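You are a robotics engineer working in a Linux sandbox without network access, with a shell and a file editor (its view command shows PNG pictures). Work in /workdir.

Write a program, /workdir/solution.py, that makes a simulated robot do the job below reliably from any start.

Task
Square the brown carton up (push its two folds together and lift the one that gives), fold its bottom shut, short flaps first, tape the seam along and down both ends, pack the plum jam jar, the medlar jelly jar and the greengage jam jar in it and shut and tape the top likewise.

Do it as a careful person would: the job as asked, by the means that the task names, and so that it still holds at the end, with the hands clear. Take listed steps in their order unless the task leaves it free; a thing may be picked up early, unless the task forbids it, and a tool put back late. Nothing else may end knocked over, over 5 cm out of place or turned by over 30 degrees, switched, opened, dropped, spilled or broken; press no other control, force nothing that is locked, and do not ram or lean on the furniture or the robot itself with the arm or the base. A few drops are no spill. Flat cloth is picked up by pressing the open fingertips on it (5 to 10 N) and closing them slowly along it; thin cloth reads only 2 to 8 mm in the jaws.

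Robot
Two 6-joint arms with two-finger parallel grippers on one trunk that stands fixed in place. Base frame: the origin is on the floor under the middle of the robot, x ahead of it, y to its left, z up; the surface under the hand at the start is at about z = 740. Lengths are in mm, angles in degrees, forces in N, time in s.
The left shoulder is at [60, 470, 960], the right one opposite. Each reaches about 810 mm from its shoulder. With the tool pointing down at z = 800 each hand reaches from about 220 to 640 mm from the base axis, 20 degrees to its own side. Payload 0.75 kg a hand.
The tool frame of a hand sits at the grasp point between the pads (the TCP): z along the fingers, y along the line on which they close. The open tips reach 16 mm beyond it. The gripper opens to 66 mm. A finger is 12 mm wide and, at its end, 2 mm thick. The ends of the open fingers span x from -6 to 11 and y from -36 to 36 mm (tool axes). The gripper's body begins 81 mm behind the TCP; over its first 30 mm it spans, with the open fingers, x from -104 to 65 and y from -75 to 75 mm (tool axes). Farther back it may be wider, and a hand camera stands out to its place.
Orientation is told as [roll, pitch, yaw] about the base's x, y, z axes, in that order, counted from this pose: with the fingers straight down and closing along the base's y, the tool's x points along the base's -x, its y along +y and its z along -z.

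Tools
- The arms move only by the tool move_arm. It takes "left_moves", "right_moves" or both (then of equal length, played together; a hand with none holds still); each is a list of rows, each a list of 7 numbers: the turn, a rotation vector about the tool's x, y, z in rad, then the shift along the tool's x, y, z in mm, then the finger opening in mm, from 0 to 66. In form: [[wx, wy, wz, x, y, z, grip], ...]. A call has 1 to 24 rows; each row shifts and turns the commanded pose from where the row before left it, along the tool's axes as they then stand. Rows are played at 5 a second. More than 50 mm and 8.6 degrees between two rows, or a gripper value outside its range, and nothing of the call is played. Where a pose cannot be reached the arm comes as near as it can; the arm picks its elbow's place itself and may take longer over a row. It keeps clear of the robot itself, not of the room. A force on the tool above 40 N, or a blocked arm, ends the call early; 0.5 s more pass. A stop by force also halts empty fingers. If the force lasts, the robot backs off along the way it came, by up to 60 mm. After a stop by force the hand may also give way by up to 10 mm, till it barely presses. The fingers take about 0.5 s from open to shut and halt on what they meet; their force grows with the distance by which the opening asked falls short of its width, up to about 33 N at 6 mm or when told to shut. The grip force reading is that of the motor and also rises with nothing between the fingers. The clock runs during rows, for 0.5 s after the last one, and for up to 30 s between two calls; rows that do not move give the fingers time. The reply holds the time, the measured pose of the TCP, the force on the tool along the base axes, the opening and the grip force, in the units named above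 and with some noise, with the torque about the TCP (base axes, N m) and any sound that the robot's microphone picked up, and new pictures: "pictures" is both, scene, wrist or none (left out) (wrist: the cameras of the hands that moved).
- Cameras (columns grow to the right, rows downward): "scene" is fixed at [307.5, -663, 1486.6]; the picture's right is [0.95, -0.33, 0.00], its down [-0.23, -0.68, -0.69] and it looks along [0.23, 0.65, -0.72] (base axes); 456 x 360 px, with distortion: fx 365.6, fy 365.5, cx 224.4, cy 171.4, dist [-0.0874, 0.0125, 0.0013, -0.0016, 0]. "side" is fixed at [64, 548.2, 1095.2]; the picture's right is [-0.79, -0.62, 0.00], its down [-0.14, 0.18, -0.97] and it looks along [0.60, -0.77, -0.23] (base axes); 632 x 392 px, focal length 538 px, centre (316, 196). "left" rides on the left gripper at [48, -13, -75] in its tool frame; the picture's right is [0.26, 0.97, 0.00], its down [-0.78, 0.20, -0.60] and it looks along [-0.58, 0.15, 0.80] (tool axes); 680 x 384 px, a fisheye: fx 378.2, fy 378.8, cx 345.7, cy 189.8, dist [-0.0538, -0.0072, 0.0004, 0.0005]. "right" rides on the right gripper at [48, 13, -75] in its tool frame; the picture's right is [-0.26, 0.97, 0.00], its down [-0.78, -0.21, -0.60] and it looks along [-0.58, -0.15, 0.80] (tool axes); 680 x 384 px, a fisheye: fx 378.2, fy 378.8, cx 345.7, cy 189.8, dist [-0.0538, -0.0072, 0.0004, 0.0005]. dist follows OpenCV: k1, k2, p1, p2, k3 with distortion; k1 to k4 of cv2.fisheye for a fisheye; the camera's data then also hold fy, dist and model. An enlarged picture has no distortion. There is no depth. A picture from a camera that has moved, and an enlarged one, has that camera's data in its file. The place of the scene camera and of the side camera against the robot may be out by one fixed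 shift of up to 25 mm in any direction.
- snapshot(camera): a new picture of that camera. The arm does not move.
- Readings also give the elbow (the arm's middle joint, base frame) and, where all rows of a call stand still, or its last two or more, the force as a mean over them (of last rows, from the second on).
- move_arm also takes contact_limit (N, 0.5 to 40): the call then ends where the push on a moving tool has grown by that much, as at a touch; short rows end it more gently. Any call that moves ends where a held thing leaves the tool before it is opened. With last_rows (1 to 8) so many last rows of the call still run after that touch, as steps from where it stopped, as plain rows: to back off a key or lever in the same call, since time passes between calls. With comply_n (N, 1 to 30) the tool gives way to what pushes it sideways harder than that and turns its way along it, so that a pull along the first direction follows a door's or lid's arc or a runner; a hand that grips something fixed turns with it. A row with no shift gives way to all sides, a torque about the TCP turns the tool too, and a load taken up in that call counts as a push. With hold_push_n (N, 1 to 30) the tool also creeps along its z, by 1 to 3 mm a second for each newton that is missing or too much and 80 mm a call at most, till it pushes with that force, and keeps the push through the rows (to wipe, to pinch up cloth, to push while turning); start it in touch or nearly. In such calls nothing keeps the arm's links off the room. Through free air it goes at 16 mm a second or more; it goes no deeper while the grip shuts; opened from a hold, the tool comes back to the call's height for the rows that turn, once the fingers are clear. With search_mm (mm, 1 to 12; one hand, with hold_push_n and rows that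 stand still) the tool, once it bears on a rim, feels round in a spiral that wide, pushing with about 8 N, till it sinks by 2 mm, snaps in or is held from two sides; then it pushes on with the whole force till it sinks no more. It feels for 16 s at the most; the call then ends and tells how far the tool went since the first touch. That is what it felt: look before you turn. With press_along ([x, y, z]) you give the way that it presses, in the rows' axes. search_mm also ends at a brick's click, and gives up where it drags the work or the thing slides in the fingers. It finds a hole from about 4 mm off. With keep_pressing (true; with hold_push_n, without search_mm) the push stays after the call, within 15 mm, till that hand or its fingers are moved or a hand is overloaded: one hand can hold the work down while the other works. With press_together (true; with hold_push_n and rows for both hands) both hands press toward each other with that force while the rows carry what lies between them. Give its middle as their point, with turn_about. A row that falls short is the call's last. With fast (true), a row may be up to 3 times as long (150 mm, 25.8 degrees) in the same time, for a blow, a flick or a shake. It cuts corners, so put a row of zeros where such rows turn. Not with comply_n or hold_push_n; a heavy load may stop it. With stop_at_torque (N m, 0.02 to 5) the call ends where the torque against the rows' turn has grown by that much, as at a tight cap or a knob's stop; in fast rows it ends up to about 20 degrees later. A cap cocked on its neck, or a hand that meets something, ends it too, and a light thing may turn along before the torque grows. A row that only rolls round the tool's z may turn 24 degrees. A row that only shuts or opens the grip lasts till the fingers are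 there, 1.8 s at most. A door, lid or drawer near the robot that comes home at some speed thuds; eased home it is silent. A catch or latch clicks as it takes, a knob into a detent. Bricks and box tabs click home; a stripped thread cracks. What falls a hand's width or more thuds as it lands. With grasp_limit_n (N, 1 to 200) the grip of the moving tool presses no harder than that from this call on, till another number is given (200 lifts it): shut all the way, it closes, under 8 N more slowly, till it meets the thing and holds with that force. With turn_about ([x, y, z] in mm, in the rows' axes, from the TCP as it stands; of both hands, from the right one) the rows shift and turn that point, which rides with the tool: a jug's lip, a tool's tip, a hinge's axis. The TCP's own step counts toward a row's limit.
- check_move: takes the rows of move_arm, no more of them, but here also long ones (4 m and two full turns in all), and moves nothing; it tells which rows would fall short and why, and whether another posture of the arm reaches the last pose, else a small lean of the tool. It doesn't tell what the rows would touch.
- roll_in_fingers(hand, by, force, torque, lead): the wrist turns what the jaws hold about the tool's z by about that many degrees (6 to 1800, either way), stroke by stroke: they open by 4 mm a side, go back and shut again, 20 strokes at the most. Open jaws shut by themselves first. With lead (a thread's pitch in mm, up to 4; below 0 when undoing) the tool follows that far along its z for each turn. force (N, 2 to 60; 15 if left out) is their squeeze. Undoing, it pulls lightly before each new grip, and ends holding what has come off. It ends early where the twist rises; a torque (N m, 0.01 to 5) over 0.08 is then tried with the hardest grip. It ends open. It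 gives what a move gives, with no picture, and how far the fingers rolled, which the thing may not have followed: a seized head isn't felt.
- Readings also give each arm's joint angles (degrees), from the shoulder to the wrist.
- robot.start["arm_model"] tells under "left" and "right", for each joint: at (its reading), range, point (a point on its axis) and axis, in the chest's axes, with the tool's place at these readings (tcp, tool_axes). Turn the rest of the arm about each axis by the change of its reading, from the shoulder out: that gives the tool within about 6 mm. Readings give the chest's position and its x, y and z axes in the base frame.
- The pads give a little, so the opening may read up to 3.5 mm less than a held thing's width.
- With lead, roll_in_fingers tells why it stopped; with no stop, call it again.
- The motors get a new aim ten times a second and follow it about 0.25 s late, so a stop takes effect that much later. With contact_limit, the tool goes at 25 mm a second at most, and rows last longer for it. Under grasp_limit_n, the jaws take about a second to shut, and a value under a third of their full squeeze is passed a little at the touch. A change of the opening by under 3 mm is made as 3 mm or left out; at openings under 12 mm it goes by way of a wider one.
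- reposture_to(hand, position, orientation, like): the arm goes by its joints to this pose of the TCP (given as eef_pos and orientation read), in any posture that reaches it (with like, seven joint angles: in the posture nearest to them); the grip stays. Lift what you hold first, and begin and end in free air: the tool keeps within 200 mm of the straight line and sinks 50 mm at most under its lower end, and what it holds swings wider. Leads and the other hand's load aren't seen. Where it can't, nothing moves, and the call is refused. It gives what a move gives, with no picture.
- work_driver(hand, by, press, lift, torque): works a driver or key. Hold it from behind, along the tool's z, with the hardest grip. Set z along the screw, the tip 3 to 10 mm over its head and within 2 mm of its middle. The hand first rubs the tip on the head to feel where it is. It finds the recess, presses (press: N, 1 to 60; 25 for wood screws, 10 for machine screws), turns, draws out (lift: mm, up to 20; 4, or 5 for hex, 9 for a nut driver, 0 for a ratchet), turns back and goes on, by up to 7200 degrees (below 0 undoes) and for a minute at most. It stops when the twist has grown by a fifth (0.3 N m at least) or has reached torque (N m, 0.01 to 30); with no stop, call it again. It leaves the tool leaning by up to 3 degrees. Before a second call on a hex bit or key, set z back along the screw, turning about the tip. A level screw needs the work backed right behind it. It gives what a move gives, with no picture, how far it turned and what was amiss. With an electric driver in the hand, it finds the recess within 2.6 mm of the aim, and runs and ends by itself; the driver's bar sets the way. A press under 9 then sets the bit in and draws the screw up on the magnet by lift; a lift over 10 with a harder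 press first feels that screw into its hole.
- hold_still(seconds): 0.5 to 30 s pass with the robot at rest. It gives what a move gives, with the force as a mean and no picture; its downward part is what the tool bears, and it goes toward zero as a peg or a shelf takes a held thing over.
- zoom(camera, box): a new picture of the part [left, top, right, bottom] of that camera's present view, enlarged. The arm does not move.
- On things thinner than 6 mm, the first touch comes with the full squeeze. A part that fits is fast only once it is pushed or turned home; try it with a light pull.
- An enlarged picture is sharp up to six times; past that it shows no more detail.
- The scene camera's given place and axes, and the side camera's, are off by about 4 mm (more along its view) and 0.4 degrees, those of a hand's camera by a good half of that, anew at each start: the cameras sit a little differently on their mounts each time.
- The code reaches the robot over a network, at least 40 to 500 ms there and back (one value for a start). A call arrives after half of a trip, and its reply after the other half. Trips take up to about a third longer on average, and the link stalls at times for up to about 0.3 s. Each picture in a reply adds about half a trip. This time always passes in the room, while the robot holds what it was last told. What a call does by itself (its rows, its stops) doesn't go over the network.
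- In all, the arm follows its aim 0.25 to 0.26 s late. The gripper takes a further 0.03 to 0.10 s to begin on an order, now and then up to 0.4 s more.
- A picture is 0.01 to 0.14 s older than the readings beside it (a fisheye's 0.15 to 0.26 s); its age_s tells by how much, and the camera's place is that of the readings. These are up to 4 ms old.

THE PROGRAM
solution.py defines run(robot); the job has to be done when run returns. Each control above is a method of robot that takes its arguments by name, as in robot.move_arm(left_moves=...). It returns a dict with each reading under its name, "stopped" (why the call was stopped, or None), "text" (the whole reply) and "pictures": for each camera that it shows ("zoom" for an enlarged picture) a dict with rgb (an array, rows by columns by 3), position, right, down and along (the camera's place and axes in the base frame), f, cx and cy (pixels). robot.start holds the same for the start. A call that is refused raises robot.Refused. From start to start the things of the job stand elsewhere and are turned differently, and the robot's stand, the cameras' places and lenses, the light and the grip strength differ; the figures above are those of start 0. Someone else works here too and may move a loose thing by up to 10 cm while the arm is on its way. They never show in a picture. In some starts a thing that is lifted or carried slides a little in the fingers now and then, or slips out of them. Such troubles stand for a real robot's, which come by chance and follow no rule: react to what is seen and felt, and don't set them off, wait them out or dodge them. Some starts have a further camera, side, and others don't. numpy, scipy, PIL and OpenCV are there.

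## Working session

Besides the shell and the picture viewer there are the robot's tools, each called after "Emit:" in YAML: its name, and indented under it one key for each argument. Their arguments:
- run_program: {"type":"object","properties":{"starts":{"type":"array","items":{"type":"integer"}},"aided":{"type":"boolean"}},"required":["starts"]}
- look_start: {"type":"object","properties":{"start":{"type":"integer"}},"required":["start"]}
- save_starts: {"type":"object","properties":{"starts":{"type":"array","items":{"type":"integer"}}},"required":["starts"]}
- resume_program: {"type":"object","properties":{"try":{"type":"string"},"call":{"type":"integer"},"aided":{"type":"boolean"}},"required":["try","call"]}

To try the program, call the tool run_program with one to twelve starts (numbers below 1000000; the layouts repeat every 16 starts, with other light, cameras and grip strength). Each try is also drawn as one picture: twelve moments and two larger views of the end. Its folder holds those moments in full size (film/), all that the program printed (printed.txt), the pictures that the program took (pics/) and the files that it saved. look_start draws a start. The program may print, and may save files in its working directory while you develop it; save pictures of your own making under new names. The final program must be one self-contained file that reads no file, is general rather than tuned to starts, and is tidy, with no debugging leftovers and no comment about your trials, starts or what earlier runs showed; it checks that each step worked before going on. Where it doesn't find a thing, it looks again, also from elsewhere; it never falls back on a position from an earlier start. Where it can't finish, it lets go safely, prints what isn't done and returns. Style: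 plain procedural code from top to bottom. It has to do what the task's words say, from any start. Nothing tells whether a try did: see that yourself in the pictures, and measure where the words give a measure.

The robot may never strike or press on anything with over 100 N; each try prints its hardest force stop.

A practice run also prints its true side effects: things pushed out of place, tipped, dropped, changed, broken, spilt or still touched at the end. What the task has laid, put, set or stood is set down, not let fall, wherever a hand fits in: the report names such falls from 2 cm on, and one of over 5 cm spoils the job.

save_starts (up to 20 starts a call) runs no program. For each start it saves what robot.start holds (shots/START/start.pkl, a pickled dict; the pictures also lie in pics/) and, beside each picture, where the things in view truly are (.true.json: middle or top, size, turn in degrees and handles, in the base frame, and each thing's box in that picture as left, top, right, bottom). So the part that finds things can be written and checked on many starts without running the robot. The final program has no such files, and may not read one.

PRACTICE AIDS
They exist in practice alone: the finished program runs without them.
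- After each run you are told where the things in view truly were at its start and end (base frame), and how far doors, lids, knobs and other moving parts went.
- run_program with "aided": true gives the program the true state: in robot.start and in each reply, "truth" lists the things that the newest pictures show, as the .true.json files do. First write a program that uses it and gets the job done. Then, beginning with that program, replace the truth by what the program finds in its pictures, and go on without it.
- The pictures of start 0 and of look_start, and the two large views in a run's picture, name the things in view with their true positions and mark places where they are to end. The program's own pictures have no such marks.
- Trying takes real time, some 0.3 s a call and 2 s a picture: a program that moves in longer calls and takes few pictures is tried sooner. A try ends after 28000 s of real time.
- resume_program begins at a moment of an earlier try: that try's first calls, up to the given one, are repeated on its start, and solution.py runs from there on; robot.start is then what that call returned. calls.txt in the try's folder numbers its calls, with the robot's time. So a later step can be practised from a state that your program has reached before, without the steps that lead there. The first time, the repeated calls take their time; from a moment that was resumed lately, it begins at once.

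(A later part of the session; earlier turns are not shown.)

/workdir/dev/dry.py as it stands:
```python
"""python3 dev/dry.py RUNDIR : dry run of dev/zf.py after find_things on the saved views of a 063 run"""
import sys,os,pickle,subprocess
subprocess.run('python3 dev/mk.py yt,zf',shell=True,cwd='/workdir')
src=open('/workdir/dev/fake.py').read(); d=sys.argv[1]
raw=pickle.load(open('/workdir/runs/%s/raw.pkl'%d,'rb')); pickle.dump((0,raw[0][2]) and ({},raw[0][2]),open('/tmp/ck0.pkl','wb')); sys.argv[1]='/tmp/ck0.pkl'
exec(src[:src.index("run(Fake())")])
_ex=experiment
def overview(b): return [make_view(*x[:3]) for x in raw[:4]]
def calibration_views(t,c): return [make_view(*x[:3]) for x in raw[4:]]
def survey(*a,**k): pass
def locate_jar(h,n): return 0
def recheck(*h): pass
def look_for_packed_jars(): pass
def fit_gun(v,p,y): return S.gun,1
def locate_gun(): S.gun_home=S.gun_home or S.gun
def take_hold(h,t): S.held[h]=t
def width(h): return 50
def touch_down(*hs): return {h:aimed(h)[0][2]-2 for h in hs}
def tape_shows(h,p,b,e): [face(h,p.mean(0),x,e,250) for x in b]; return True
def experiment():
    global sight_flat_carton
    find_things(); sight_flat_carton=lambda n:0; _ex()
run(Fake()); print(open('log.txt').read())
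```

```bash
cd /workdir; cat src/e_box.py src/f_flaps.py src/g_jars.py src/i_job.py
```

```text
# ---------------------------------------------------------------- the standing carton

WORK_BEARING, PACK_BEARING, PACK_PLACE = -25, 0, vec(370, 50, 0)
HALF_HEIGHT = 48 + CARD / 2


def work_place():
    """Where both arms reach the carton well, and the tape gun stays clear of the leaflet."""
    return vec(np.clip(S.back - 160, 342, 372), -100, 0)


def seam():
    """The level direction of the seam, away from the robot, and the direction to its left."""
    along = unit(level(S.box.axes[:, 0]))
    along = along * np.sign(along @ heading(WORK_BEARING))
    return along, np.cross(Z, along)


def upper_flap(side):
    return max(WALLS, key=lambda wall: wall_frame(S.box, wall)[2] @ side), upper_end(S.box)


def crease(side):
    return hinge(S.box, *upper_flap(side))


def flap_angle(side):
    return S.box.flaps.get(upper_flap(side), 0)


def set_flaps(angle, *sides):
    S.box.flaps.update({upper_flap(side): angle for side in sides})
    put_carton(S.box)


def out_of_place(place, bearing):
    return norm(level(S.box.middle - place)) > 15 or abs(wrap(bearing - azimuth(seam()[0]))) > 5


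def lead_by_flap(place, bearing):
    """Takes the open carton by an upright long flap and leads it to a place."""
    box, (along, left) = S.box, seam()
    spot = on_flap(crease(-left), flap_angle(-left), 48, -CARD / 2)
    swing, start = wrap(bearing - azimuth(along)), level(box.middle)

    def pose(axes, share, height):
        W = turn(Z * swing * share)
        return start + (place - start) * share + W @ (spot - start) + Z * height, W @ axes

    choices = [tool_axes(-Z, camera) for camera in (along, -along)]
    number, q = posture("right", [[pose(axes, 0, 60)] + [pose(axes, t, 0) for t in (0, .5, 1)] for axes in choices], 36, but=["carton"])
    axes = choices[number]
    travel("right", q, 36)
    recheck("right")
    go("right", pose(axes, 0, 30))
    settle("right")
    go("right", pose(axes, 0, 0), speed=10)
    take_hold("right", "carton")
    go("right", *[pose(axes, t, 5) for t in np.linspace(0, 1, 7)], speed=10, spin=3)
    settle("right")
    go("right", pose(axes, 1, 0))
    let_go("right", 36)
    go("right", pose(axes, 1, 60))
    put_carton(carton(place + Z * box.middle[2], turn(Z * swing) @ box.axes, box.square, box.flaps))
    survey()


def stand_up():
    if not standing(S.box):
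        upend()
    for _ in range(3):
        if standing(S.box) and out_of_place(work_place(), WORK_BEARING):
            lead_by_flap(work_place(), WORK_BEARING)
    if S.box.axes[2, 1] > -.9 or out_of_place(work_place(), WORK_BEARING):
        raise Trouble("the carton does not stand bottom up in its place")


def carry_box(place, bearing, overturn=False):
    """Takes the carton between both hands' fingertips and slides it to a place, or turns it over on the way."""
    box, (along, left) = S.box, seam()
    swing, first = wrap(bearing - azimuth(along)), 0 if overturn else 180
    start, landed = box.middle + along * 20 - Z * 16 * cos(first), place + Z * (TABLE + HALF_HEIGHT)
    end = landed + Z * 16 - heading(bearing) * 20 * cos(first)

    def pose(hand, middle, roll, yaw, slant, gap=0):
        W, lean = turn(Z * yaw), 10 * cos(roll)
        out, up = W @ left * SIDE[hand], W @ turn(left * (roll + slant)) @ Z
        return middle + out * (WIDTH / 2 + CARD + 1 + gap), tool_axes(-out * cos(lean) - up * sin(lean), up)

    def way(sense):
        steps = [(start + (end - start) * t, sense * (first + (180 - first) * t), swing * t) for t in np.linspace(0, 1, 13)]
        return steps[:1] + [(level(p) + Z * 912, *angles) for p, *angles in steps] + [(end + Z * 8, *steps[-1][1:])] if overturn else steps

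    slants, senses = (0, 18, -18), (1, -1)
    for sense in senses:
        try:
            chosen = {h: posture(h, [[pose(h, *step, slant) for step in way(sense)] for slant in slants], but=["carton"], other=NOWHERE)
                      for h in HANDS}
            break
        except Trouble:
            if sense == senses[-1]:
                raise
    steps = way(sense)

    def both(step, gap=0, force=0):
        return {h: (pose(h, *step, slants[chosen[h][0]], gap), 66, -turn(Z * step[2]) @ left * SIDE[h] * force) for h in HANDS}

    for hand in HANDS:
        travel(hand, joints_for(hand, both(steps[0], 30)[hand][0], flip_of(chosen[hand][1]))[0], 66)
    recheck(*HANDS)
    carried_box = carton(landed, turn(Z * swing) @ turn(left * (180 - first)) @ box.axes, box.square, box.flaps)
    S.maybe = [carried_box]
    glide(both(steps[0], 6))
    settle(*HANDS)
    glide(both(steps[0], 0, 1), both(steps[0], 0, 10), speed=3)
    for step in steps[1:]:
        glide(both(step, 0, 10), speed=10, spin=4)
        for hand in HANDS:
            correct(hand, 2, .6)
    last = steps[-1][1:]
    glide(both((end - Z * 2, *last), 0, 10), speed=3)
    truth("carried")  #D
    slacken(*HANDS)
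    glide(both((end, *last)), both((end + Z * 5, *last), 30), speed=6)
    put_carton(carried_box)
    S.maybe = [box]
    survey()


def bring_upright(place, bearing):
    for _ in range(3):
        if upper_end(S.box) < 0 or out_of_place(place, bearing):
            carry_box(place, bearing, upper_end(S.box) < 0)
    if upper_end(S.box) < 0 or out_of_place(place, bearing):
        raise Trouble("the carton does not stand upright in its place")


# ---------------------------------------------------------------- folding the flaps

def short_pusher(hand, angle, above=2):
    """The pose in which shut fingertips bear on a short flap: the right's on the far one, the left's on the near one."""
    along, left = seam()
    if hand == "right":
        out, aside, axes = along, -8, leaning(heading(azimuth(along) - 20), 28, left)
    else:
        out, aside, axes = -along, 12, leaning(-along, 40, left)
    return on_flap(crease(out), angle, 54 - angle / 14, above) + left * aside, axes


def fold_short_flaps(most):
    """Pushes both short flaps over at once, so that the carton stays where it is, and creases them."""
    def both(angle, above=2):
        return {hand: (short_pusher(hand, angle, above), 0, None) for hand in HANDS}

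    for hand in HANDS:
        way = [moved(short_pusher(hand, 0, 30), Z * 20), short_pusher(hand, 0), short_pusher(hand, most)]
        travel(hand, posture(hand, [way], 0, but=["carton"])[1], 0)
    recheck(*HANDS)
    glide(both(0, 14))
    settle(*HANDS)
    force_through(*map(both, np.linspace(0, most, 11)), both(most, 1), both(most, 1), speed=6)
    truth("short held")  #D
    force_through(both(94))
    slacken("right")
    go("right", short_pusher("right", 55, 8), moved(short_pusher("right", 55, 8), Z * 50), speed=10)


def holder(tilt, s, height):
    """The right hand's pose in the gap between the short flaps, leaning toward the far one by tilt."""
    along, left = seam()
    axes = turn(left * tilt) @ leaning(-left, 15 - .7 * tilt, left)
    return S.box.middle + along * s - left * 22 + Z * (44.5 + height), axes


def wedge_short_flaps():
    """The back of a right finger lays the far flap down again. Spread between both edges, the fingers keep both down."""
    along, left = seam()
    set_flaps(92, -along)
    set_flaps(60, along)
    way = [holder(26, -5, 100), holder(26, -5, -12), holder(0, 0, -12)]
    travel("right", posture("right", [way], 30, but=["carton"])[1], 28)
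    go("right", holder(26, -5, 22))
    settle("right")
    for tilt, height, opening in ((26, 5, 28), (26, -4, 28), (26, -12, 28), (20, -12, 38), (13, -12, 48), (6, -12, 54), (0, -12, 66)):
        force_through(goal("right", holder(tilt, -5 * (tilt > 10), height), opening, along * tilt / 12) | goal("left"), speed=4, spin=3)
    slacken("left")
    go("left", short_pusher("left", 90, 12), moved(short_pusher("left", 90, 12), Z * 45 - along * 45), speed=10)
    truth("wedged")  #D
    set_flaps(90, along, -along)


def fold_long_flaps(wedged):
    """The left hand folds the left flap and backs that wall with its other finger, while the right one folds the right flap."""
    along, left = seam()

    def fork(angle, above, axes):
        return on_flap(crease(left), angle, 46, above) + unit(left - Z) * 33, axes

    def pusher(angle, above):
        return on_flap(crease(-left), angle, 54, above), leaning(-left, 42, left)

    choices = [leaning(left, 45, camera) for camera in (along, -along)]
    ways = [[moved(fork(0, 30, axes), Z * 20), fork(0, 0, axes), fork(90, 0, axes)] for axes in choices]
    number, q = posture("left", ways, but=["carton"])
    travel("left", q, 66)
    go("left", fork(0, 15, choices[number]))
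    settle("left")
    force_through(*[goal("left", fork(min(angle, 90), 1, choices[number])) for angle in range(0, 111, 10)], speed=6)
    truth("left long")  #D
    set_flaps(90, left)
    if wedged:
        slacken("right")
        grip("right", 36)
        go("right", holder(0, 0, 85))
    travel("right", posture("right", [[moved(pusher(0, 35), Z * 20), pusher(0, 0), pusher(90, 0)]], 0, but=["carton"])[1], 0)
    go("right", pusher(0, 15))
    settle("right")
    force_through(*[goal("right", pusher(min(angle, 90), 1.5)) | goal("left") for angle in range(0, 111, 10)], speed=6)
    truth("right long")  #D
    slacken(*HANDS)
    glide({hand: (moved(aimed(hand), Z * 60 + left * SIDE[hand] * 45), None, None) for hand in HANDS})
    set_flaps(50, left, -left)
    set_flaps(88, along, -along)


def flap_shapes():
    """The carton as it may be after folding some of its upper flaps."""
    along, left = seam()
    keys = [upper_flap(side) for side in (along, -along, left, -left)]
    return [carton(S.box.middle, S.box.axes, S.box.square, {**S.box.flaps, **dict(zip(keys, angles))})
            for angles in ((88, 88, 50, 50), (88, 88, 50, 0), (88, 88, 0, 50), (62, 62, 0, 0), (0, 0, 0, 0))]


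def shut_flaps():
    along, left = seam()
    S.maybe, wedged = flap_shapes(), max(flap_angle(left), flap_angle(-left)) < 30
    if wedged:
        fold_short_flaps(105)
        wedge_short_flaps()
    fold_long_flaps(wedged)
    survey(8, 12)
    if min(flap_angle(left), flap_angle(-left)) < 35 or min(flap_angle(along), flap_angle(-along)) < 70:
        raise Trouble("the flaps are not folded")


# ---------------------------------------------------------------- the jars

JAR_HOLD = 52.0
PARKING = [vec(x, y, TABLE) for x, y in ((590, 400), (500, 400), (545, 315), (500, 490), (590, 490), (630, 310), (410, 480))]
HANDOVER = [vec(x, y, TABLE) for x, y in ((440, 60), (360, 100), (520, 60), (330, 20), (450, 150))]

# A jar's place in the carton (along the seam, to its left), the hand camera's bearing from the seam and the tool's lean.
SLOTS = ((-20, 38, 290, 15), (27, 0, 120, 10), (-20, -38, 70, 20))


def put_jar(name, foot):
    S.jars[name] = foot
    S.things[name] = [(foot + Z * JAR_HEIGHT / 2, np.eye(3), vec(JAR_RADIUS, JAR_RADIUS, JAR_HEIGHT / 2))]


def jar_pose(foot, bearing, lean):
    """The pose that holds a jar by its lid, leaning toward the hand's camera."""
    return foot + Z * JAR_HOLD, leaning(heading(bearing), lean, heading(bearing))


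def locate_jar(hand, name):
    """Finds a jar anew, from where the hand stands or else from farther off. Returns how far off it was thought to be."""
    views, thought = [], S.jars[name]
    for bearing in (None, 180, 120, 240):
        if bearing:
            face(hand, thought, bearing, 68, 380)
        views.append(look(hand))
        place, _, score = search(views, jar_marks(name), thought, 150, step=3)
        x, _, share = fit_outline(views, lambda view, x: (view, solids((place + vec(*x, TABLE), np.eye(3)), JAR_PARTS)),
                                  vec(8, 8), (16, 10, 6, 4, 2.5, 1.5))
        note(name, place + vec(*x, 0), score, share)  #D
        if score > .35 and share > .7:
            put_jar(name, place + vec(*x, TABLE))
            return norm(S.jars[name] - thought) + 100 * bool(bearing)
    raise Trouble("the %s is not to be seen" % name)


def jar_posture(hand, name, foot, lean, height, aside, opening):
    """The bearing at which a hand comes down best on a jar's place, and its joint angles at a height over it and aside."""
    bearings = range(0, 360, 15)
    ways = [[jar_pose(foot + off, b, lean) for off in (Z * height + heading(b) * aside, Z * height, -Z * 5)] for b in bearings]
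    number, q = posture(hand, ways, opening, but=[name], least=2, spare=6)
    return bearings[number], q


def pick_jar(hand, name, leans):
    """Takes a jar by its lid and lifts it off the table, at the first of the leans that the arm can. Returns that."""
    for _ in range(3):
        lean, (bearing, q) = first_that_works(lambda lean: jar_posture(hand, name, S.jars[name], lean, 70, 30 + lean, 66), leans)
        travel(hand, q, 66)
        settle(hand)
        off = locate_jar(hand, name)
        pose = jar_pose(S.jars[name], bearing, lean)
        if off < 25 and min(joints_for(hand, moved(pose, Z * z), flip_of(q))[1] for z in (0, 45)) > 3:
            break
    else:
        raise Trouble("the %s does not stay in reach" % name)
    go(hand, moved(pose, Z * 45), moved(pose, Z * 22))
    settle(hand)
    go(hand, pose, speed=8)
    settle(hand)
    if norm(lag(hand)) > 7:
        raise Trouble("the fingers do not go down round the %s" % name)
    take_hold(hand, "jar")
    del S.things[name]
    S.taken, S.load[hand], S.weight[hand] = (name, bearing, lean), np.array([[*pose[1].T @ (-Z * z), 28] for z in (12, 28)]), 1.5
    go(hand, moved(pose, Z * 25), speed=8)
    return lean


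def set_jar_down(hand, foot, bearing):
    name, _, lean = S.taken
    pose = jar_pose(foot, bearing, lean)
    travel(hand, posture(hand, [[moved(pose, Z * 25), pose]], 48)[1])
    settle(hand)
    go(hand, moved(pose, -Z * 3), speed=4)
    let_go(hand, 66)
    put_jar(name, foot)
    go(hand, moved(pose, Z * 50))


def move_jar(hand, name, spots):
    """Takes a jar to the first of the spots that is free."""
    lean = pick_jar(hand, name, (15, 25, 35, 45, 55))
    others = [block for blocks in S.things.values() for block in blocks]
    spots = [foot for foot in spots if block_gap(np.r_[foot + Z * 30, JAR_RADIUS][None], others) > 28]
    foot, (bearing, _) = first_that_works(lambda foot: jar_posture(hand, name, foot, lean, 25, 0, 48), spots)
    set_jar_down(hand, foot, bearing)


def park_jars():
    """Clears the middle of the table."""
    for name in sorted(JARS, key=lambda name: norm(S.jars[name] - SHOULDER["left"])):
        if norm(level(S.jars[name] - SHOULDER["left"])) > 720:
            rest("left")
            move_jar("right", name, HANDOVER)
            rest("right")
        if not (480 < S.jars[name][0] < 640 and S.jars[name][1] > 295):
            move_jar("left", name, S.parking)
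    rest("left")


def pack_jar(name, slot):
    along, left = seam()
    s, w, bearing, lean = slot
    floor = level(S.box.middle) + Z * (TABLE + 2 * CARD)
    pose = jar_pose(floor + along * s + left * w, azimuth(along) + bearing, lean)
    inward = (floor - pose[0]) * vec(.3, .3, 0)
    pick_jar("left", name, [lean])
    back = turn(np.cross(Z, unit(level(SHOULDER["left"] - floor))) * 10)
    way = [(pose[0] + inward + Z * 178, back @ pose[1]), moved(pose, inward + Z * 95), moved(pose, Z * 72), pose]
    travel("left", posture("left", [way], 48, but=["carton"])[1])
    settle("left")
    recheck("right")
    go("left", *way[1:3], speed=10)
    settle("left")
    go("left", moved(pose, Z * 10), speed=6)
    settle("left")
    go("left", moved(pose, -Z * 2), speed=3)
    truth("in", ("scene",), ["left"])  #D
    let_go("left", 58)
    S.packed.append(name)
    go("left", *way[2::-1], speed=12)


def look_for_packed_jars():
    """Lists the jars whose lids show in the carton from above."""
    views = []
    for bearing in (60, 150):
        face("left", S.box.middle, bearing, 85, 330)
        views.append(look("left"))
        found = {name: search(views, jar_marks(name, 2 * CARD)[:3], S.box.middle, 110, step=3) for name in JARS}
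        note("inside", found)  #D
        seen = [name for name, (place, _, score) in found.items()
                if score > .3 and (np.abs((place - level(S.box.middle)) @ S.box.axes) < vec(LENGTH / 2, 50, WIDTH / 2)).all()]
        if set(seen) >= set(S.packed):
            break
    S.packed = seen
    for name in seen:
        S.things.pop(name, None)


def pack_jars():
    bring_upright(PACK_PLACE, PACK_BEARING)
    if S.tries:
        look_for_packed_jars()
    face("right", S.box.middle, -100, 45, 470)
    for name, slot in zip(JARS, SLOTS):
        if name not in S.packed:
            pack_jar(name, slot)
    look_for_packed_jars()
    if len(S.packed) < len(JARS):
        raise Trouble("not all jars are in the carton")
    survey(8, 10)


# ---------------------------------------------------------------- the job

def raise_hand(hand):
    p, R = aimed(hand)
    for way in (Z * 60 - R[:, 2] * 30, Z * 60, -R[:, 2] * 40):
        try:
            return glide(goal(hand, push=STILL), goal(hand, (p + way, R)), speed=10)
        except Trouble:
            pass


def back_off():
    """Takes the hands off the work, puts back what they hold and brings the arms to rest."""
    slacken(*HANDS)
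    glide({hand: (None, None, STILL) for hand in HANDS})
    for hand in HANDS:
        thing = S.held[hand]
        if thing == "jar" and not S.weight[hand]:
            put_jar(S.taken[0], level(where(hand)[0]) + Z * TABLE)
        if thing == "tape gun" and not S.weight[hand]:
            put_gun(S.gun)
        if thing == "carton" or not S.weight[hand]:
            let_go(hand, max(S.opening[hand], min(width(hand) + 20, 66)))
        raise_hand(hand)
    for hand in HANDS:
        if S.held[hand] == "jar":
            set_jar_down(hand, S.jars[S.taken[0]], S.taken[1])
        if S.held[hand] == "tape gun":
            rest("left")
            return_gun()
        rest(hand)


def attempt(step):
    """Does a step. Where it goes wrong, backs off, looks at the carton anew and tries again. Tells whether it is done."""
    for S.tries in range(5):
        try:
            if S.tries:
                back_off()
            if S.tries and step is not find_things:
                survey(12, 12)
            step()
            return True
        except (Trouble, S.robot.Refused) as trouble:
            print("Trouble: %s." % trouble)
            note("TROUBLE", step.__name__, str(trouble), "t", str(S.reply["time_s"]))  #D
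    return False


def shut_top():
    bring_upright(work_place(), WORK_BEARING)
    shut_flaps()


STEPS = (("find the things", find_things), ("move the jars aside", park_jars), ("lay the carton ready", place_flat_carton),
         ("square it up", square_up), ("stand it bottom up", stand_up), ("fold its bottom shut", shut_flaps),
         ("tape its bottom", tape_seam), ("pack the jars", pack_jars), ("fold its top shut", shut_top), ("tape its top", tape_seam))


def run(robot):
    begin(robot)
    done = 0
    done = resumed()  #D
    while done < len(STEPS) and attempt(STEPS[done][1]):
        done += 1
        checkpoint(done)  #D
    print("Not done: %s." % ", ".join(words for words, _ in STEPS[done:]) if STEPS[done:] else "The carton is packed and taped.")
    try:
        back_off() if STEPS[done:] else rest(*HANDS)
    except (Trouble, robot.Refused) as trouble:
        print("The arms stay where they are: %s." % trouble)
```

```bash
cd /workdir; cat src/h_tape.py; cat dev/h.py; cat dev/mk.py; cat dev/dr.sh
```

```text
# ---------------------------------------------------------------- the tape gun

GUN_WEIGHT, ROLLER = 4.7, 12.0
GUN_BALLS = np.array([(-104 + u, 57 + v, 0, 40) for u in (-20, 20) for v in (-20, 20)] + [
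    (0, 5, 14, 20), (0, 5, -12, 20), (-35, 20, 0, 28), (-150, 0, -18, 14)] + [(u, 32, 0, 19) for u in (-180, -215, -250, -280)], float)

# Taken from above, the gun droops in the fingers till its handle's tail rests under the gripper's body.
# In the gun's frame: the fingertips as they take it and as they hold it, and the point that it turns about.
GUN_TAKEN, GUN_HELD, GUN_PIVOT, DROOP = vec(-181, 32, -25), vec(-180, 33, -23), vec(-189, 32, -12), 45
GUN_AXES = tool_axes(X * sin(DROOP) - Z * cos(DROOP), X).T
GUN_SWINGS = (0, -3, 3, -6, 6, -9, 9, -12, 12)  # Turns that may keep the wrist off its limit.
SQUINT = vec(2, 2, 3.5, 1, 1.5, 0)  # So much of the seat that the camera sees at first is put down to its mount.


def gun_at(x, y, yaw):
    """The pose of the gun as it lies with its middle at a place."""
    return vec(x, y, TABLE + 30) - turn(Z * yaw) @ GUN_MIDDLE, turn(Z * yaw)


def put_gun(pose):
    S.gun, S.things["gun"] = pose, [(gun_middle(pose), pose[1], vec(154, 63, 29))]


def twist_of(axes, push):
    """How a press with the roller and the gun's own weight turn it in the soft pads, in tool axes."""
    torque = np.cross(axes @ S.point["right"], -push) + np.cross(axes @ S.load["right"][:, :3].mean(0), -Z * GUN_WEIGHT)
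    twist = 18 * torque @ axes[:, 2] / 1000
    return turn(vec(0, .8 * max(twist - 4, 0), twist))


def held_gun(x, twist):
    """The gun's pose in tool axes, if it is shifted and turned by x from its usual seat and twisted."""
    axes = twist @ turn(x[3:]) @ GUN_AXES
    return GUN_AXES @ (GUN_PIVOT - GUN_HELD) + x[:3] - axes @ GUN_PIVOT, axes


def seat_gun(x):
    S.seat, (roller, axes) = x, held_gun(x, np.eye(3))
    S.point["right"], S.load["right"], S.weight["right"] = roller, carried(GUN_BALLS, (roller, axes)), GUN_WEIGHT


def see_gun():
    """Finds in the right hand's own picture how the gun sits in its fingers."""
    view = look("right")
    view.clear[:] = 1
    p, R = where("right")
    twist = twist_of(R, S.push["right"])

    def model(view, x):
        roller, axes = held_gun(x, twist)
        return view, solids((p + R @ roller, R @ axes), GUN_PARTS)

    x, _, share = fit_outline([view], model, vec(4, 2, 4, 5, 5, 8), (24, 16, 10, 6, 4, 2.5, 1.5, 1.5))
    note("   seat", x, share)  #D
    if share < .45:
        raise Trouble("the tape gun does not sit in the fingers as it should")
    seat_gun(x - S.squint)


def roller_at(s, height, pitch, press=0, down=0):
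    """The right hand's waypoint for the roller at s along the seam and at a height over the flaps.

    pitch is how steeply the gun points down; the roller presses along the seam and downward.
    """
    along, left = seam()
    nose, push = along * cos(pitch) - Z * sin(pitch), along * press - Z * down
    gun = np.column_stack([nose, np.cross(nose, left), -left])
    roller, axes = held_gun(S.seat, twist_of(gun @ GUN_AXES.T, push))
    R = gun @ axes.T
    return goal("right", (S.box.middle + along * s + Z * (HALF_HEIGHT + height) - R @ roller, R), None, push)


def roll(*steps, pressing=None, times=1):
    """Rolls along steps of roller_at; then trims the orders, except in the direction of pressing."""
    glide(*[roller_at(*step) for step in steps], speed=4, spin=2.5)
    for _ in range(times if pressing is not None else 0):
        if correct("right", 2.5, .6, pressing) > 1.5 and times > 1:
            glide(goal("right"), goal("right"))
    note(steps[-1], "lag", np.round(np.array([seam()[0], Z, -seam()[1]]) @ lag("right")))  #D
    roller_truth()  #D


def fit_gun(views, place, yaw):
    def model(view, x):
        return view, solids(gun_at(*vec(*place[:2], yaw) + x), GUN_PARTS + [GUN_HUB])

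    x, _, share = fit_outline(views, model, vec(8, 8, 3), (16, 10, 6, 4, 2.5, 1.5))
    note("gun", vec(*place[:2], yaw) + x, x, share, D.last.get("red tape gun", {}).get("centre"), D.last.get("red tape gun", {}).get("yaw"))  #D
    return gun_at(*vec(*place[:2], yaw) + x), share


def gun_middle(pose):
    return pose[0] + pose[1] @ GUN_MIDDLE


def locate_gun():
    views, thought = [], gun_middle(S.gun)
    for bearing, distance, reach in ((150, 320, 130), (200, 420, 200), (110, 480, 300)):
        face("right", thought, bearing, 72, distance)
        views.append(look("right"))
        place, yaw, score = search(views, GUN_MARKS, thought, reach, range(0, 360, 4))
        pose, share = fit_gun(views, place, yaw)
        if score > .3 and share > .6:
            if S.gun_home is None or norm(gun_middle(pose) - thought) > 40:
                S.gun_home = pose
            put_gun(pose)
            return
    raise Trouble("the tape gun is not to be seen")


def gun_grasp(swing):
    return S.gun[0] + S.gun[1] @ GUN_TAKEN, S.gun[1] @ tool_axes(-Z, heading(swing))


def fetch_gun():
    locate_gun()
    swing, (_, q) = first_that_works(
        lambda swing: posture("right", [[moved(gun_grasp(swing), Z * 90), gun_grasp(swing)]], 44, but=["gun"], spare=4), GUN_SWINGS)
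    travel("right", q, 44)
    seen, share = fit_gun([look("right")], gun_middle(S.gun), azimuth(S.gun[1][:, 0]))
    if (share < .6 or norm(gun_middle(seen) - gun_middle(S.gun)) > 12) and S.tries < 2:
        raise Trouble("the tape gun is not where it was")
    pose = gun_grasp(swing)
    go("right", moved(pose, Z * 55))
    settle("right")
    go("right", pose, speed=10)
    settle("right")
    take_hold("right", "tape gun")
    del S.things["gun"]
    S.weight["right"], S.load["right"] = GUN_WEIGHT / 2, NOWHERE
    go("right", moved(pose, Z * 200), speed=8)
    S.squint = np.zeros(6)
    seat_gun(S.squint)
    see_gun()
    S.squint = np.clip(S.seat, -SQUINT, SQUINT)
    seat_gun(S.seat - S.squint)


def return_gun():
    """Sets the gun's nose down first and lowers its handle."""
    middle = gun_middle(S.gun_home)

    def pose(swing, droop, height=0):
        axes, edge = turn(Z * swing) @ S.gun_home[1], vec(8, 0, -28)
        return (middle + axes @ (edge - GUN_MIDDLE + Z * height) + turn(axes[:, 1] * droop) @ axes @ (GUN_HELD - edge),
                axes @ tool_axes(-Z, X))

    swing, (_, q) = first_that_works(
        lambda swing: posture("right", [[pose(swing, DROOP, 50), pose(swing, 20), pose(swing, 0)]], 18, spare=4), GUN_SWINGS)
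    travel("right", q, pace=.6)
    settle("right")
    go("right", pose(swing, DROOP), speed=8)
    S.weight["right"] = GUN_WEIGHT / 2
    go("right", pose(swing, 30), pose(swing, 15), speed=8)
    S.weight["right"] = 0
    go("right", pose(swing, 0, -1), speed=8)
    settle("right")
    let_go("right", 44)
    shift("right", Z * 100)
    axes = turn(Z * swing) @ S.gun_home[1]
    put_gun((middle - axes @ GUN_MIDDLE, axes))


def lift_left():
    slacken("left")
    p, R = aimed("left")
    glide(goal("left", (p + Z * 8, R), None, STILL), goal("left", (p + Z * 50 - R[:, 2] * 25, R)))


def hold_long_flaps():
    """The left fingertips press both long flaps shut near the robot's end of the seam."""
    along, left = seam()
    spot = S.box.middle + Z * HALF_HEIGHT - along * 55
    choices = [leaning(-along, 35, camera) for camera in (along, -along)]
    number, q = posture("left", [[(spot + Z * z, axes) for z in (80, 0)] for axes in choices], but=["carton"])
    travel("left", q, 46)
    recheck("left")
    go("left", (spot + Z * 48, choices[number]))
    settle("left")
    glide(*[goal("left", (spot + Z * z, choices[number]), opening, -Z * push)
            for z, opening, push in ((22, 46, 10), (10, 34, 14), (1, 24, 17))], speed=4)
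    settle("left", most=5)
    truth("held")  #D
    set_flaps(90, left, -left)


def hold_carton():
    """The left fingertips press the carton on the table, beside the seam."""
    along, left = seam()
    pose = S.box.middle + Z * HALF_HEIGHT + along * 30 + left * 50, leaning(Y, 40, -Y)
    travel("left", posture("left", [[moved(pose, Z * 60), pose]], 0, but=["carton"])[1], 0)
    go("left", moved(pose, Z * 8))
    glide(goal("left", pose, None, -Z * 16), speed=3)


def lay_tape():
    """Rolls up the far wall, along the seam and down the near wall, and tips the gun to cut."""
    along, left = seam()
    wall = LENGTH / 2 + CARD + ROLLER
    way = [(135, 0, 90), (wall, -45, 90), (wall, 12, 90), (20, 12, 85), (-60, 12, 60), (-wall, 12, 30), (-wall, -48, 32), (-wall - 8, -48, 70)]
    travel("right", posture("right", [[roller_at(*step)["right"][0] for step in way]], 18, but=["carton"])[1], pace=.6)
    see_gun()
    hold_long_flaps()
    roll((wall + 9, -45, 90), pressing=STILL, times=2)
    roll((wall, -45, 90, -1), (wall, -45, 90, -5), pressing=along, times=2)
    roll((wall, -25, 90, -5, -1), pressing=along)
    roll((wall, -6, 90, -3, -1.5), pressing=along)
    slacken("right")
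    roll((113, 3, 90, -2.5, -1.5), (106, 10, 90, -2.5, -1.5), (101, 13, 90, -2.5, -1), (92, 13, 90, -2))
    roll((84, ROLLER, 90, -1.5, 4), pressing=Z)
    see_gun()
    roll((8, ROLLER, 89, -1.5, 4), pressing=Z)
    lift_left()
    hold_carton()
    roll((-40, ROLLER, 65, -1.5, 3), pressing=Z)
    see_gun()
    roll((-80, ROLLER, 48, -1.5, 3), pressing=Z)
    slacken("right")
    roll((-96, 13, 40, -2.5), (-112, 12, 30, -2.5), (-120, 4, 25, -1, 1), (-120, -12, 25, 0, 1))
    see_gun()
    roll((-wall, -12, 25, 5), pressing=along, times=2)
    see_gun()
    roll((-wall, -14, 25, 6), pressing=along, times=2)
    for height, pitch in ((-22, 25), (-34, 26), (-48, 29)):
        roll((-wall, height, pitch, 5.5, 1), pressing=along)
        see_gun()
    roll(*[(-wall - max(0, 24.5 * sin(pitch) - 11.5 * cos(pitch) - ROLLER), -48, pitch, 3) for pitch in (40, 52, 60, 70)])
    slacken("right")
    roll((-150, -48, 70), (-150, 30, 60))
    lift_left()


def tape_shows(hand, points, bearings, elevation):
    """Whether the carton is warmer in colour at all the points than to both sides of them."""
    left, taped = seam()[1], np.zeros(len(points), bool)
    for bearing in bearings:
        face(hand, points.mean(0), bearing, elevation, 250)
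        view = look(hand)
        uv = project(view, points + vec(-42, -10, 10, 42)[:, None, None] * left)
        warmth, clear = sample(view.warmth, uv), sample(view.clear, uv).min(0) > .99
        contrast = warmth[1:3].min(0) - warmth[::3].max(0)
        note("tape", np.round(contrast * 100 * clear))  #D
        taped |= clear & (contrast > .12)
        if taped.all():
            return True
    return False


def is_taped():
    along, left = seam()
    top, down = S.box.middle + Z * HALF_HEIGHT, row(-Z * 10, -Z * 38, 8)
    bearing, end = azimuth(along), along * (LENGTH / 2 + CARD)
    rest("right")
    near = tape_shows("left", top - end + down, bearing + vec(150, 175), 40)
    middle = tape_shows("left", top + row(-along * 90, along * 90, 13), bearing + vec(160, 115), 75)
    rest("left")
    return near and middle and tape_shows("right", top + end + down, bearing + vec(-40, -15), 50)


def tape_seam():
    for _ in range(3):
        fetch_gun()
        lay_tape()
        return_gun()
        survey()
        if is_taped():
            return
    raise Trouble("the tape does not cover the seam and both ends")

# ---------------------------------------------------------------- dev harness
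import sys, pickle, builtins, base64, traceback, time
from PIL import Image
_log = open('log.txt', 'w')
def _f(a):
    if isinstance(a, dict): return ' '.join('%s:%s' % (k if not isinstance(k, tuple) else k[0][0] + 'tb'[k[1] < 0], _f(v)) for k, v in a.items())
    if isinstance(a, (list, tuple, np.ndarray)): return '(' + ' '.join(_f(x) for x in a) + ')'
    if isinstance(a, (float, np.floating)): return ('%.2f' % a).rstrip('0').rstrip('.') if abs(a) < 1 else ('%.1f' % a).replace('.0', '') if abs(a) < 20 else '%.0f' % a
    return str(a)
def note(*a): builtins.print(*[_f(x) for x in a], file=_log, flush=True)
D = SimpleNamespace(last={}, raw=[], n=0, T={}, flaps={}, square=2., fake=False)
def shot(cam, name):
    r = S.robot.snapshot(camera=cam); D.n += 1
    for t in r.get('truth') or []: D.T[t['name']] = t
    if not D.fake: Image.fromarray(r['pictures'][cam]['rgb']).save('%02d_%s.png' % (D.n, name))
    return r
def true_box(T):
    for n, t in T.items():
        w = n.split()
        if n.endswith('wall'): D.square = 180 - t['now'] if 'back' in n else t['now']
        if n.endswith('flap'): D.flaps[w[2], 1 if w[3] == 'top' else -1] = t['now']
    box = carton(np.zeros(3), np.eye(3), D.square, D.flaps); a = []; b = []
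    for n, t in T.items():
        w = n.split()
        if n == 'brown carton' or n.endswith('wall'): a.append(wall_frame(box, w[2] if len(w) > 2 else 'front')[0]); b.append(t['centre'])
        if n.endswith('flap'):
            k = w[2], 1 if w[3] == 'top' else -1; H = hinge(box, *k); a += [H[0], on_flap(H, D.flaps[k], 35.3, -CARD / 2)]; b += [t['pivot'], t['centre']]
    if len(a) < 4: return None
    a = np.array(a); b = np.array(b); R = Rotation.align_vectors(b - b.mean(0), a - a.mean(0))[0].as_matrix()
    return carton(b.mean(0) - R @ a.mean(0), R, D.square, D.flaps)
def show(box): return 'C', np.round(box.middle), 'yaw', azimuth(box.axes[:, 0]), 'up', np.round(box.axes[:, 1] * 57.3), 'sq', box.square, {k: round(v) for k, v in box.flaps.items() if abs(v) > 2.5}
def truth(tag, cams=('side',), hands=HANDS):
    if D.fake: return getattr(S, 'box', None)
    D.T = {} if cams else dict(D.last)
    for c in cams:
        try: shot(c, tag)
        except S.robot.Refused: shot('scene', tag)
    box = true_box(D.T)
    note(tag, *(show(box) if box else ()), *[x for h in hands for x in (h[0].upper(), np.round(lag(h)), np.round(S.reply[h + '_ft_force']), round(width(h)))])
    return box
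def zoom_at(cam, P, rad, name):
    if D.fake: return
    r = S.robot.snapshot(camera=cam); v = make_view(cam, r['pictures'][cam], S.reply); u = project(v, P); k = v.focal[0] * rad / norm(P - v.position); H, W = v.rgb.shape[:2]
    r = S.robot.zoom(camera=cam, box=[int(b) for b in (max(0, u[0] - k * W / H), max(0, u[1] - k), min(W, u[0] + k * W / H), min(H, u[1] + k))]); D.n += 1
    Image.fromarray(r['pictures']['zoom']['rgb']).save('%02d_%s.png' % (D.n, name))
def checkpoint(name):
    S.ck=name; wait(.5); name=str(name); note('CK', name, 't', str(S.reply['time_s']))
    pickle.dump(({k: v for k, v in vars(S).items() if k != 'robot'}, D.flaps, D.square), open('ck_%s.pkl' % name, 'wb'))
def keep(name, obj):
    if not D.fake: pickle.dump(obj, open(name + '.pkl', 'wb'))
_play0=play; SERVO=[]
def play(track, **o):
    r=_play0(track, **o); who=sys._getframe(1).f_code.co_name
    if r: SERVO.extend((who,h,S.aim[h],S.lead[h],S.trim[h].copy(),S.joints[h],S.reply[h+'_ft_force'],S.push[h],S.reply[h+'_wrist_torque'],S.command[h]) for h in track[0])
    return r
def look(name):
    wait(.5); r=S.robot.snapshot(camera=name); v=make_view(name,r['pictures'][name],S.reply); D.n+=1
    D.last={**(D.last if D.n-getattr(D,'lastn',0)==1 else {}),**{t['name']:t for t in r.get('truth') or []}}; D.lastn=D.n
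    keep('v%03d'%D.n,(name,r['pictures'][name],{k:x for k,x in S.reply.items() if k not in('pictures','truth')},r.get('truth'),S.errors,getattr(S,'box',None),sys._getframe(1).f_code.co_name))
    return v
def resumed():
    if not STATE: return 0
    s, D.flaps, D.square = pickle.loads(base64.b64decode(STATE)); vars(S).update(s); take(S.robot.start); return S.ck
_run=run
def run(robot):
    try:
        if 'experiment' in globals(): begin(robot); S.tries=0; resumed(); experiment()
        else: _run(robot)
    except Exception: note(*[l.strip() for l in traceback.format_exc().split('\n') if l.strip(' ~^')][-9:]) if not D.fake else traceback.print_exc()
    keep('servo',SERVO)
"""python3 dev/mk.py EXP1,EXP2 [runs/X/ck_name.pkl] : builds the dev solution.py, prints the resume call"""
import sys,glob,pickle,base64,os,re
src=''.join(open(f).read() for f in sorted(glob.glob('/workdir/src/[a-y]_*.py')))
state=''
if len(sys.argv)>2:
    s=pickle.load(open(sys.argv[2],'rb')); t=s[0]['reply']['time_s']; pickle.dump(s,open('/tmp/ck.pkl','wb')); s[0].pop('reply'); state=base64.b64encode(pickle.dumps(s)).decode()
    d=os.path.dirname(sys.argv[2]); c=[l.split()[0] for l in open(d+'/calls.txt') if abs(float(l.split()[1])-t)<.06]; print('resume',os.path.basename(d),c)
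open('/workdir/solution.py','w').write(src+open('/workdir/dev/h.py').read()+'STATE=%r\n'%state+''.join(open('/workdir/dev/%s.py'%f).read() for f in sys.argv[1].split(',')))
for s in ${@:-0 6 13 14}; do echo == $s; python3 dev/dry.py 063_start$s 2>&1 | grep -E "HIT|posture|Trouble|Error|REACH|line " | sed -E 's/. carton:-[0-9]+ //g' | grep -E "^HIT (. |arms)|^[^H]" | cut -c1-130 | sort | uniq -c | sort -rn | head -24; done
```

```bash
cd /workdir; ls runs/066_start0 | head -30; for s in 0; do cut -c1-220 runs/066_start$s/log.txt | sed -n 1,200p | grep -n "" | sed -n 40,110p; done
```

```text
23_dragged.png
26_dragged.png
47_squeezed.png
48_opening.png
49_opening.png
50_opening.png
51_left out.png
52_overbent.png
56_upended.png
64_short held.png
65_wedged.png
66_left long.png
67_right long.png
calls.txt
ck_1.pkl
ck_2.pkl
ck_3.pkl
ck_4.pkl
ck_5.pkl
film
film.png
log.txt
pics
printed.txt
servo.pkl
solution.py
v001.pkl
v002.pkl
v003.pkl
v004.pkl
40:110 behind 3.8
41:opening C (410 11 813) yaw -91 up (57 -1 -0) sq 133  L (3 2 2) (1 5 -2) 0 R (1 -6 -10) (-2 -9 4) 50
42:left out C (398 35 794) yaw -89 up (57 1 0) sq 134  L (-3 -0 0) (3 -1 -4) 0 R (-9 1 -11) (-1 -1 2) 50
43:overbent C (409 69 793) yaw -90 up (57 0 -0) sq 135  L (-3 -0 1) (2 -1 -3) 0 R (3 4 14) (-2 -4 12) 50
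44:survey 0.91 C (402 3 812) yaw -88 up (57 2 0) sq 92 
45:  is C (403 3 814) yaw -88 up (57 2 -0) sq 92 
46:CK 4 t 468.7
47:recheck upend 0.98 2.1
48:hold carton 2.2 (0.76 -3.2 0.4)
49:upended C (375 -92 860) yaw -19.4 up (-0 0 -57) sq 84  L (-1 0 1) (1 -1 1) 2 R (-4 -1 5) (1 1 -0) 66
50:survey 0.91 C (374 -84 858) yaw -24 up (0 1 -57) sq 81 
51:  is C (376 -83 859) yaw -25 up (0 0 -57) sq 81 
52:recheck lead_by_flap 0.71 3.5
53:hold carton 2.2 (1.3 -0.08 -0.08)
54:survey 0.87 C (368 -102 858) yaw -25 up (-0 0 -57) sq 81 fb:-3
55:  is C (369 -102 859) yaw -25 up (0 0 -57) sq 81 
56:CK 5 t 540.4
57:recheck fold_short_flaps 0.73 5
58:short held C (366 -103 859) yaw 15.7 up (-0 0 -57) sq 27  L (3 -3 13) (-0 -0 21) 0 R (-1 2 3) (-5 -3 -0) 0
59:STOP stopped in row 3 (right hand): the force on the tool passed its limit at 57 N (the readings are from after the stop); the commanded pose is now the measured one
60:STOP stopped in row 2 (right hand): the force on the tool passed its limit at 46 N (the readings are from after the stop); the commanded pose is now the measured one
61:wedged C (385 -131 860) yaw 15.9 up (-0 1 -57) sq 63  L (2 -1 6) (2 -8 -1) 0 R (12 -3 5) (7 4 13) 66
62:left long C (394 -153 858) yaw 11.8 up (-0 1 -57) sq 62 lb:-3 fb:12 bb:-5 lt:-4 ft:15 bt:-3 L (1 1 -0) (-1 12 6) 66 R (14 -12 2) (1 -6 11) 66
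63:right long C (370 -170 860) yaw -13.6 up (1 -0 -57) sq 81 lb:4 ft:-3 bt:7 L (0 0 -1) (5 -4 -1) 66 R (3 3 9) (-2 -2 26) 0
64:survey 0.85 C (366 -176 858) yaw -10.1 up (-0 -0 -57) sq 78 
65:  is C (368 -177 859) yaw -10.6 up (-0 0 -57) sq 79 
66:TROUBLE shut_flaps the flaps are not folded t 647.9
67:REACH left:((36 41 17.7 60 113 48) -2.4)
68:survey 0.86 C (366 -178 858) yaw -9.7 up (-0 1 -57) sq 78 fb:3 bb:-3
69:  is C (368 -177 859) yaw -10.6 up (-0 0 -57) sq 79 
70:TROUBLE shut_flaps the left arm cannot reach t 675.4
71:REACH right:((2.8 8.6 70 51 127 6.9) -0.74)
72:survey 0.85 C (366 -178 858) yaw -10 up (-0 1 -57) sq 79 fb:4 bb:-4
73:  is C (368 -177 859) yaw -10.6 up (-0 0 -57) sq 79 
74:TROUBLE shut_flaps the left arm cannot reach t 699.5
75:REACH right:((2.5 8.7 70 51 127 6.6) -1)
76:survey 0.85 C (366 -179 858) yaw -9.6 up (-0 1 -57) sq 78 fb:3 bb:-4
77:  is C (368 -177 859) yaw -10.6 up (-0 0 -57) sq 79 
78:TROUBLE shut_flaps the left arm cannot reach t 725.0
79:REACH right:((2.5 8.7 70 51 127 6.7) -1)
80:survey 0.87 C (366 -178 858) yaw -10.1 up (0 1 -57) sq 78 fb:3 bb:-3
81:  is C (368 -177 859) yaw -10.6 up (-0 0 -57) sq 79 
82:TROUBLE shut_flaps the left arm cannot reach t 751.0
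83:REACH right:((2.3 8.7 70 51 127 6.5) -1)
```

```bash
cd /workdir; sed -n 1,175p src/c_vision.py
```

```text
# ---------------------------------------------------------------- the carton's model

LENGTH, WIDTH, CARD, FLAP = 200.0, 140.0, 3.5, 70.0
WALLS = ("front", "back", "left", "right")


def carton(middle, axes, square=90.0, flaps=None):
    """A carton: its middle, its axes (along the seam, toward the top, from front to back), the angle
    between its walls and the angles of the folded flaps, by (wall, end), with end +1 for the top."""
    return SimpleNamespace(middle=middle, axes=axes, square=square, flaps=dict(flaps or {}))


def wall_frame(box, wall):
    """A wall's middle, its lengthwise direction, its outward normal, its half length and half height."""
    along, up, back = box.axes.T
    across = along * cos(box.square) + back * sin(box.square)
    if wall in ("front", "back"):
        s = 1 if wall == "back" else -1
        return box.middle + s * (across * WIDTH + back * CARD) / 2, along, s * back, LENGTH / 2, 48.0
    s = 1 if wall == "right" else -1
    out = s * np.cross(up, across)
    return box.middle + (s * along * LENGTH + out * CARD) / 2, across, out, WIDTH / 2, 44.5


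def hinge(box, wall, end):
    """The middle of a flap's crease, the direction of the unfolded flap and the wall's outward normal."""
    middle, _, out, _, height = wall_frame(box, wall)
    return middle + end * height * box.axes[:, 1], end * box.axes[:, 1], out


def on_flap(crease, angle, radius, above=0.0):
    """A point at a radius from the crease and some way over the outer face of a flap folded by angle."""
    pivot, up, out = crease
    return pivot + radius * (up * cos(angle) - out * sin(angle)) + (above + CARD / 2) * (out * cos(angle) + up * sin(angle))


def panels(box):
    """The walls and flaps as blocks."""
    blocks = []
    for wall in WALLS:
        middle, along, out, half, height = wall_frame(box, wall)
        blocks.append((middle, np.column_stack([along, box.axes[:, 1], out]), vec(half, height, CARD / 2)))
        for end in (1, -1):
            pivot, up, _ = hinge(box, wall, end)
            angle = box.flaps.get((wall, end), 0)
            way = up * cos(angle) - out * sin(angle)
            blocks.append((pivot + way * FLAP / 2, np.column_stack([along, way, np.cross(along, way)]),
                           vec(half - 3.8, FLAP / 2, CARD / 2)))
    return blocks


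def brown_part(box):
    """The panels as they look: their cut edges are dark."""
    return [(middle, axes, half - vec(0, 0, .9)) for middle, axes, half in panels(box)]


def flat_carton(x, y, yaw, square=2.0):
    """A carton that lies on its front wall."""
    return carton(vec(x, y, TABLE + CARD + WIDTH / 2 * sin(square)), turn(Z * yaw), square)


def standing(box):
    return abs(box.axes[2, 1]) > .7


def upper_end(box):
    return 1 if box.axes[2, 1] > 0 else -1


# ---------------------------------------------------------------- the other things' models

SPOKES = unit(np.array([(x, y, z) for x in (-1, 0, 1) for y in (-1, 0, 1) for z in (-1, 0, 1) if x or y or z], float))


def drum(middle, radius, half_height):
    """Points that span an upright cylinder."""
    return np.array([middle + heading(a) * radius + Z * z for a in range(0, 360, 12) for z in (half_height, -half_height)])


def bar(middle, half, rounding):
    """Points that span a block with rounded edges."""
    return np.array([middle + (half - rounding) * corner + spoke * rounding for corner in np.sign(SPOKES[SPOKES.all(1)])
                     for spoke in SPOKES if (spoke * corner >= 0).all()])


# The tape gun's frame has its origin in the roller, x from the handle to the nose and z along the roller, up as it lies.
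GUN_PARTS = [(bar(vec(-226.5, 31.9, .5), vec(63.7, 10.5, 15.8), 4.2), "red"), (drum(vec(-104.4, 57.1, 0), 53.8, 24.2), "brown")]
GUN_HUB = (drum(vec(-104.4, 57.1, 24), 36.6, .5), "red")
GUN_MIDDLE = vec(-138.5, 50.5, 0)

JARS = {"plum jam jar": "purple", "medlar jelly jar": "orange", "greengage jam jar": "green"}
JAR_RADIUS, JAR_HEIGHT = 25.5, 64.0
LID_CHECK = cv2.getStructuringElement(cv2.MORPH_ELLIPSE, (13, 13))  # Fills the white checks on the lids.
JAR_PARTS = [(np.vstack([drum(Z * 25, JAR_RADIUS, 24), drum(Z * 58, 24.5, 6)]), "other")]

# The leaflet leans back from its origin, the middle of its lower edge, along its x.
LEAFLET_SLOPE, LEAFLET_WIDTH, LEAFLET_LENGTH = vec(.45, 0, .893), 420.0, 297.0


def solids(pose, parts):
    return [(*pose, points, tone) for points, tone in parts]


# ---------------------------------------------------------------- cameras

def project(camera, points):
    c = (points - camera.position) @ camera.axes
    k = camera.dist
    if camera.fisheye:
        r = norm(c[..., :2]) + 1e-9
        t = np.minimum(np.arctan2(r, c[..., 2]), 1.6)
        x, y = np.moveaxis(c[..., :2], -1, 0) * t * (1 + t**2 * (k[0] + t**2 * (k[1] + t**2 * (k[2] + t**2 * k[3])))) / r
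    else:
        x, y = np.clip(np.moveaxis(c[..., :2], -1, 0) / np.maximum(c[..., 2], 1), -1.5, 1.5)
        r2 = x * x + y * y
        s = 1 + r2 * (k[0] + r2 * (k[1] + r2 * k[4]))
        x, y = x * s + 2 * k[2] * x * y + k[3] * (r2 + 2 * x * x), y * s + k[2] * (r2 + 2 * y * y) + 2 * k[3] * x * y
    return np.stack([x, y], -1) * camera.focal + camera.centre


def nudged(camera, d):
    return SimpleNamespace(**{**vars(camera), "position": camera.position + d[:3], "axes": turn(d[3:6]) @ camera.axes})


def placed(view, errors=None):
    """A hand camera's view, put where the arm's errors say that it was."""
    errors = S.errors[view.hand] if errors is None else errors
    p, R = true_pose(view.hand, view.joints[view.hand], errors)
    return SimpleNamespace(**{**vars(view), "position": p + R @ (view.mount[0] + errors[2, :3]),
                              "axes": R @ turn(errors[2, 3:]) @ view.mount[1], "errors": errors})


def ramp(v, low, high):
    return np.clip((v - low) / (high - low), 0, 1)


def make_view(name, picture, reply):
    """A picture with its camera, its colour measures and the part that the robot itself does not hide."""
    view = SimpleNamespace(
        hand=name if name in HANDS else None, rgb=picture["rgb"], position=np.array(picture["position"]),
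        axes=np.column_stack([picture[k] for k in ("right", "down", "along")]),
        focal=vec(picture["f"], picture.get("fy", picture["f"])), centre=vec(picture["cx"], picture["cy"]),
        dist=picture.get("dist", np.zeros(5)), fisheye=picture.get("model") == "fisheye",
        joints={h: read_joints(reply, h) for h in HANDS})
    if view.hand:
        tcp, R = read_pose(reply, name)
        view.mount = (R.T @ (view.position - tcp) - TCP_TO_TIP, R.T @ view.axes)
        view = placed(view)
    smooth = cv2.GaussianBlur(view.rgb.astype(np.float32), (0, 0), .8) + 4
    red, yellow = np.log(smooth[..., 0] / smooth[..., 1]), np.log(smooth[..., 1] / smooth[..., 2])
    view.light = np.log(smooth.mean(2) + 10)
    bluish = (red + yellow < -.03) & (red < -.02) & (yellow < .12) & (smooth[..., 2] > 85)
    table = np.median(np.vstack([np.stack([red, yellow, view.light], -1)[bluish], (-.1, -.04, 5.3)]), 0)
    view.warmth = red + yellow
    glow = view.warmth - (255 - smooth[..., 0]) * .003  # The cameras wash bright colours out.
    red, yellow = red - table[0], yellow - table[1]
    warm, other = ramp(red, 0, .1) * ramp(yellow - .55 * red, 0, .12), ramp(np.hypot(red, .8 * yellow), .07, .18)
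    view.tones = {"brown": warm * ramp(red + yellow, .27, .47), "orange": warm * ramp(glow, .5, .72),
                  "red": ramp(red - yellow, .2, .8) * ramp(yellow, -.3, -.1), "other": other,
                  "white": ramp(red + yellow + view.light - table[2], .05, .3) * ramp(-red - yellow, -.4, -.28),
                  "green": ramp(-red, .02, .15) * ramp(yellow, .18, .34), "purple": ramp(red, .12, .28) * ramp(-yellow, .05, .2)}
    for tone in (*JARS.values(), "other"):
        view.tones[tone] = cv2.morphologyEx(view.tones[tone], cv2.MORPH_CLOSE, LID_CHECK)
    hidden = np.zeros(red.shape, np.uint8)
    for hand in HANDS:
        balls = arm_balls(hand, view.joints[hand], reply[hand + "_gripper_width"])
        n = len(FINGER_BALLS)
        groups = [balls[:n], balls[n:2 * n]] + ([] if hand == name else list(balls[2 * n:, None]))
        for group in groups:
            points = (group[:, None, :3] + SPOKES * (group[:, None, 3:] + (3 if hand == name else 14))).reshape(-1, 3)
            points = points[unit(points - view.position) @ view.axes[:, 2] > .1]
            if len(points):
                cv2.fillConvexPoly(hidden, cv2.convexHull(project(view, points).astype(np.int32)), 1)
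    view.clear = 1 - hidden.astype(np.float32)
```

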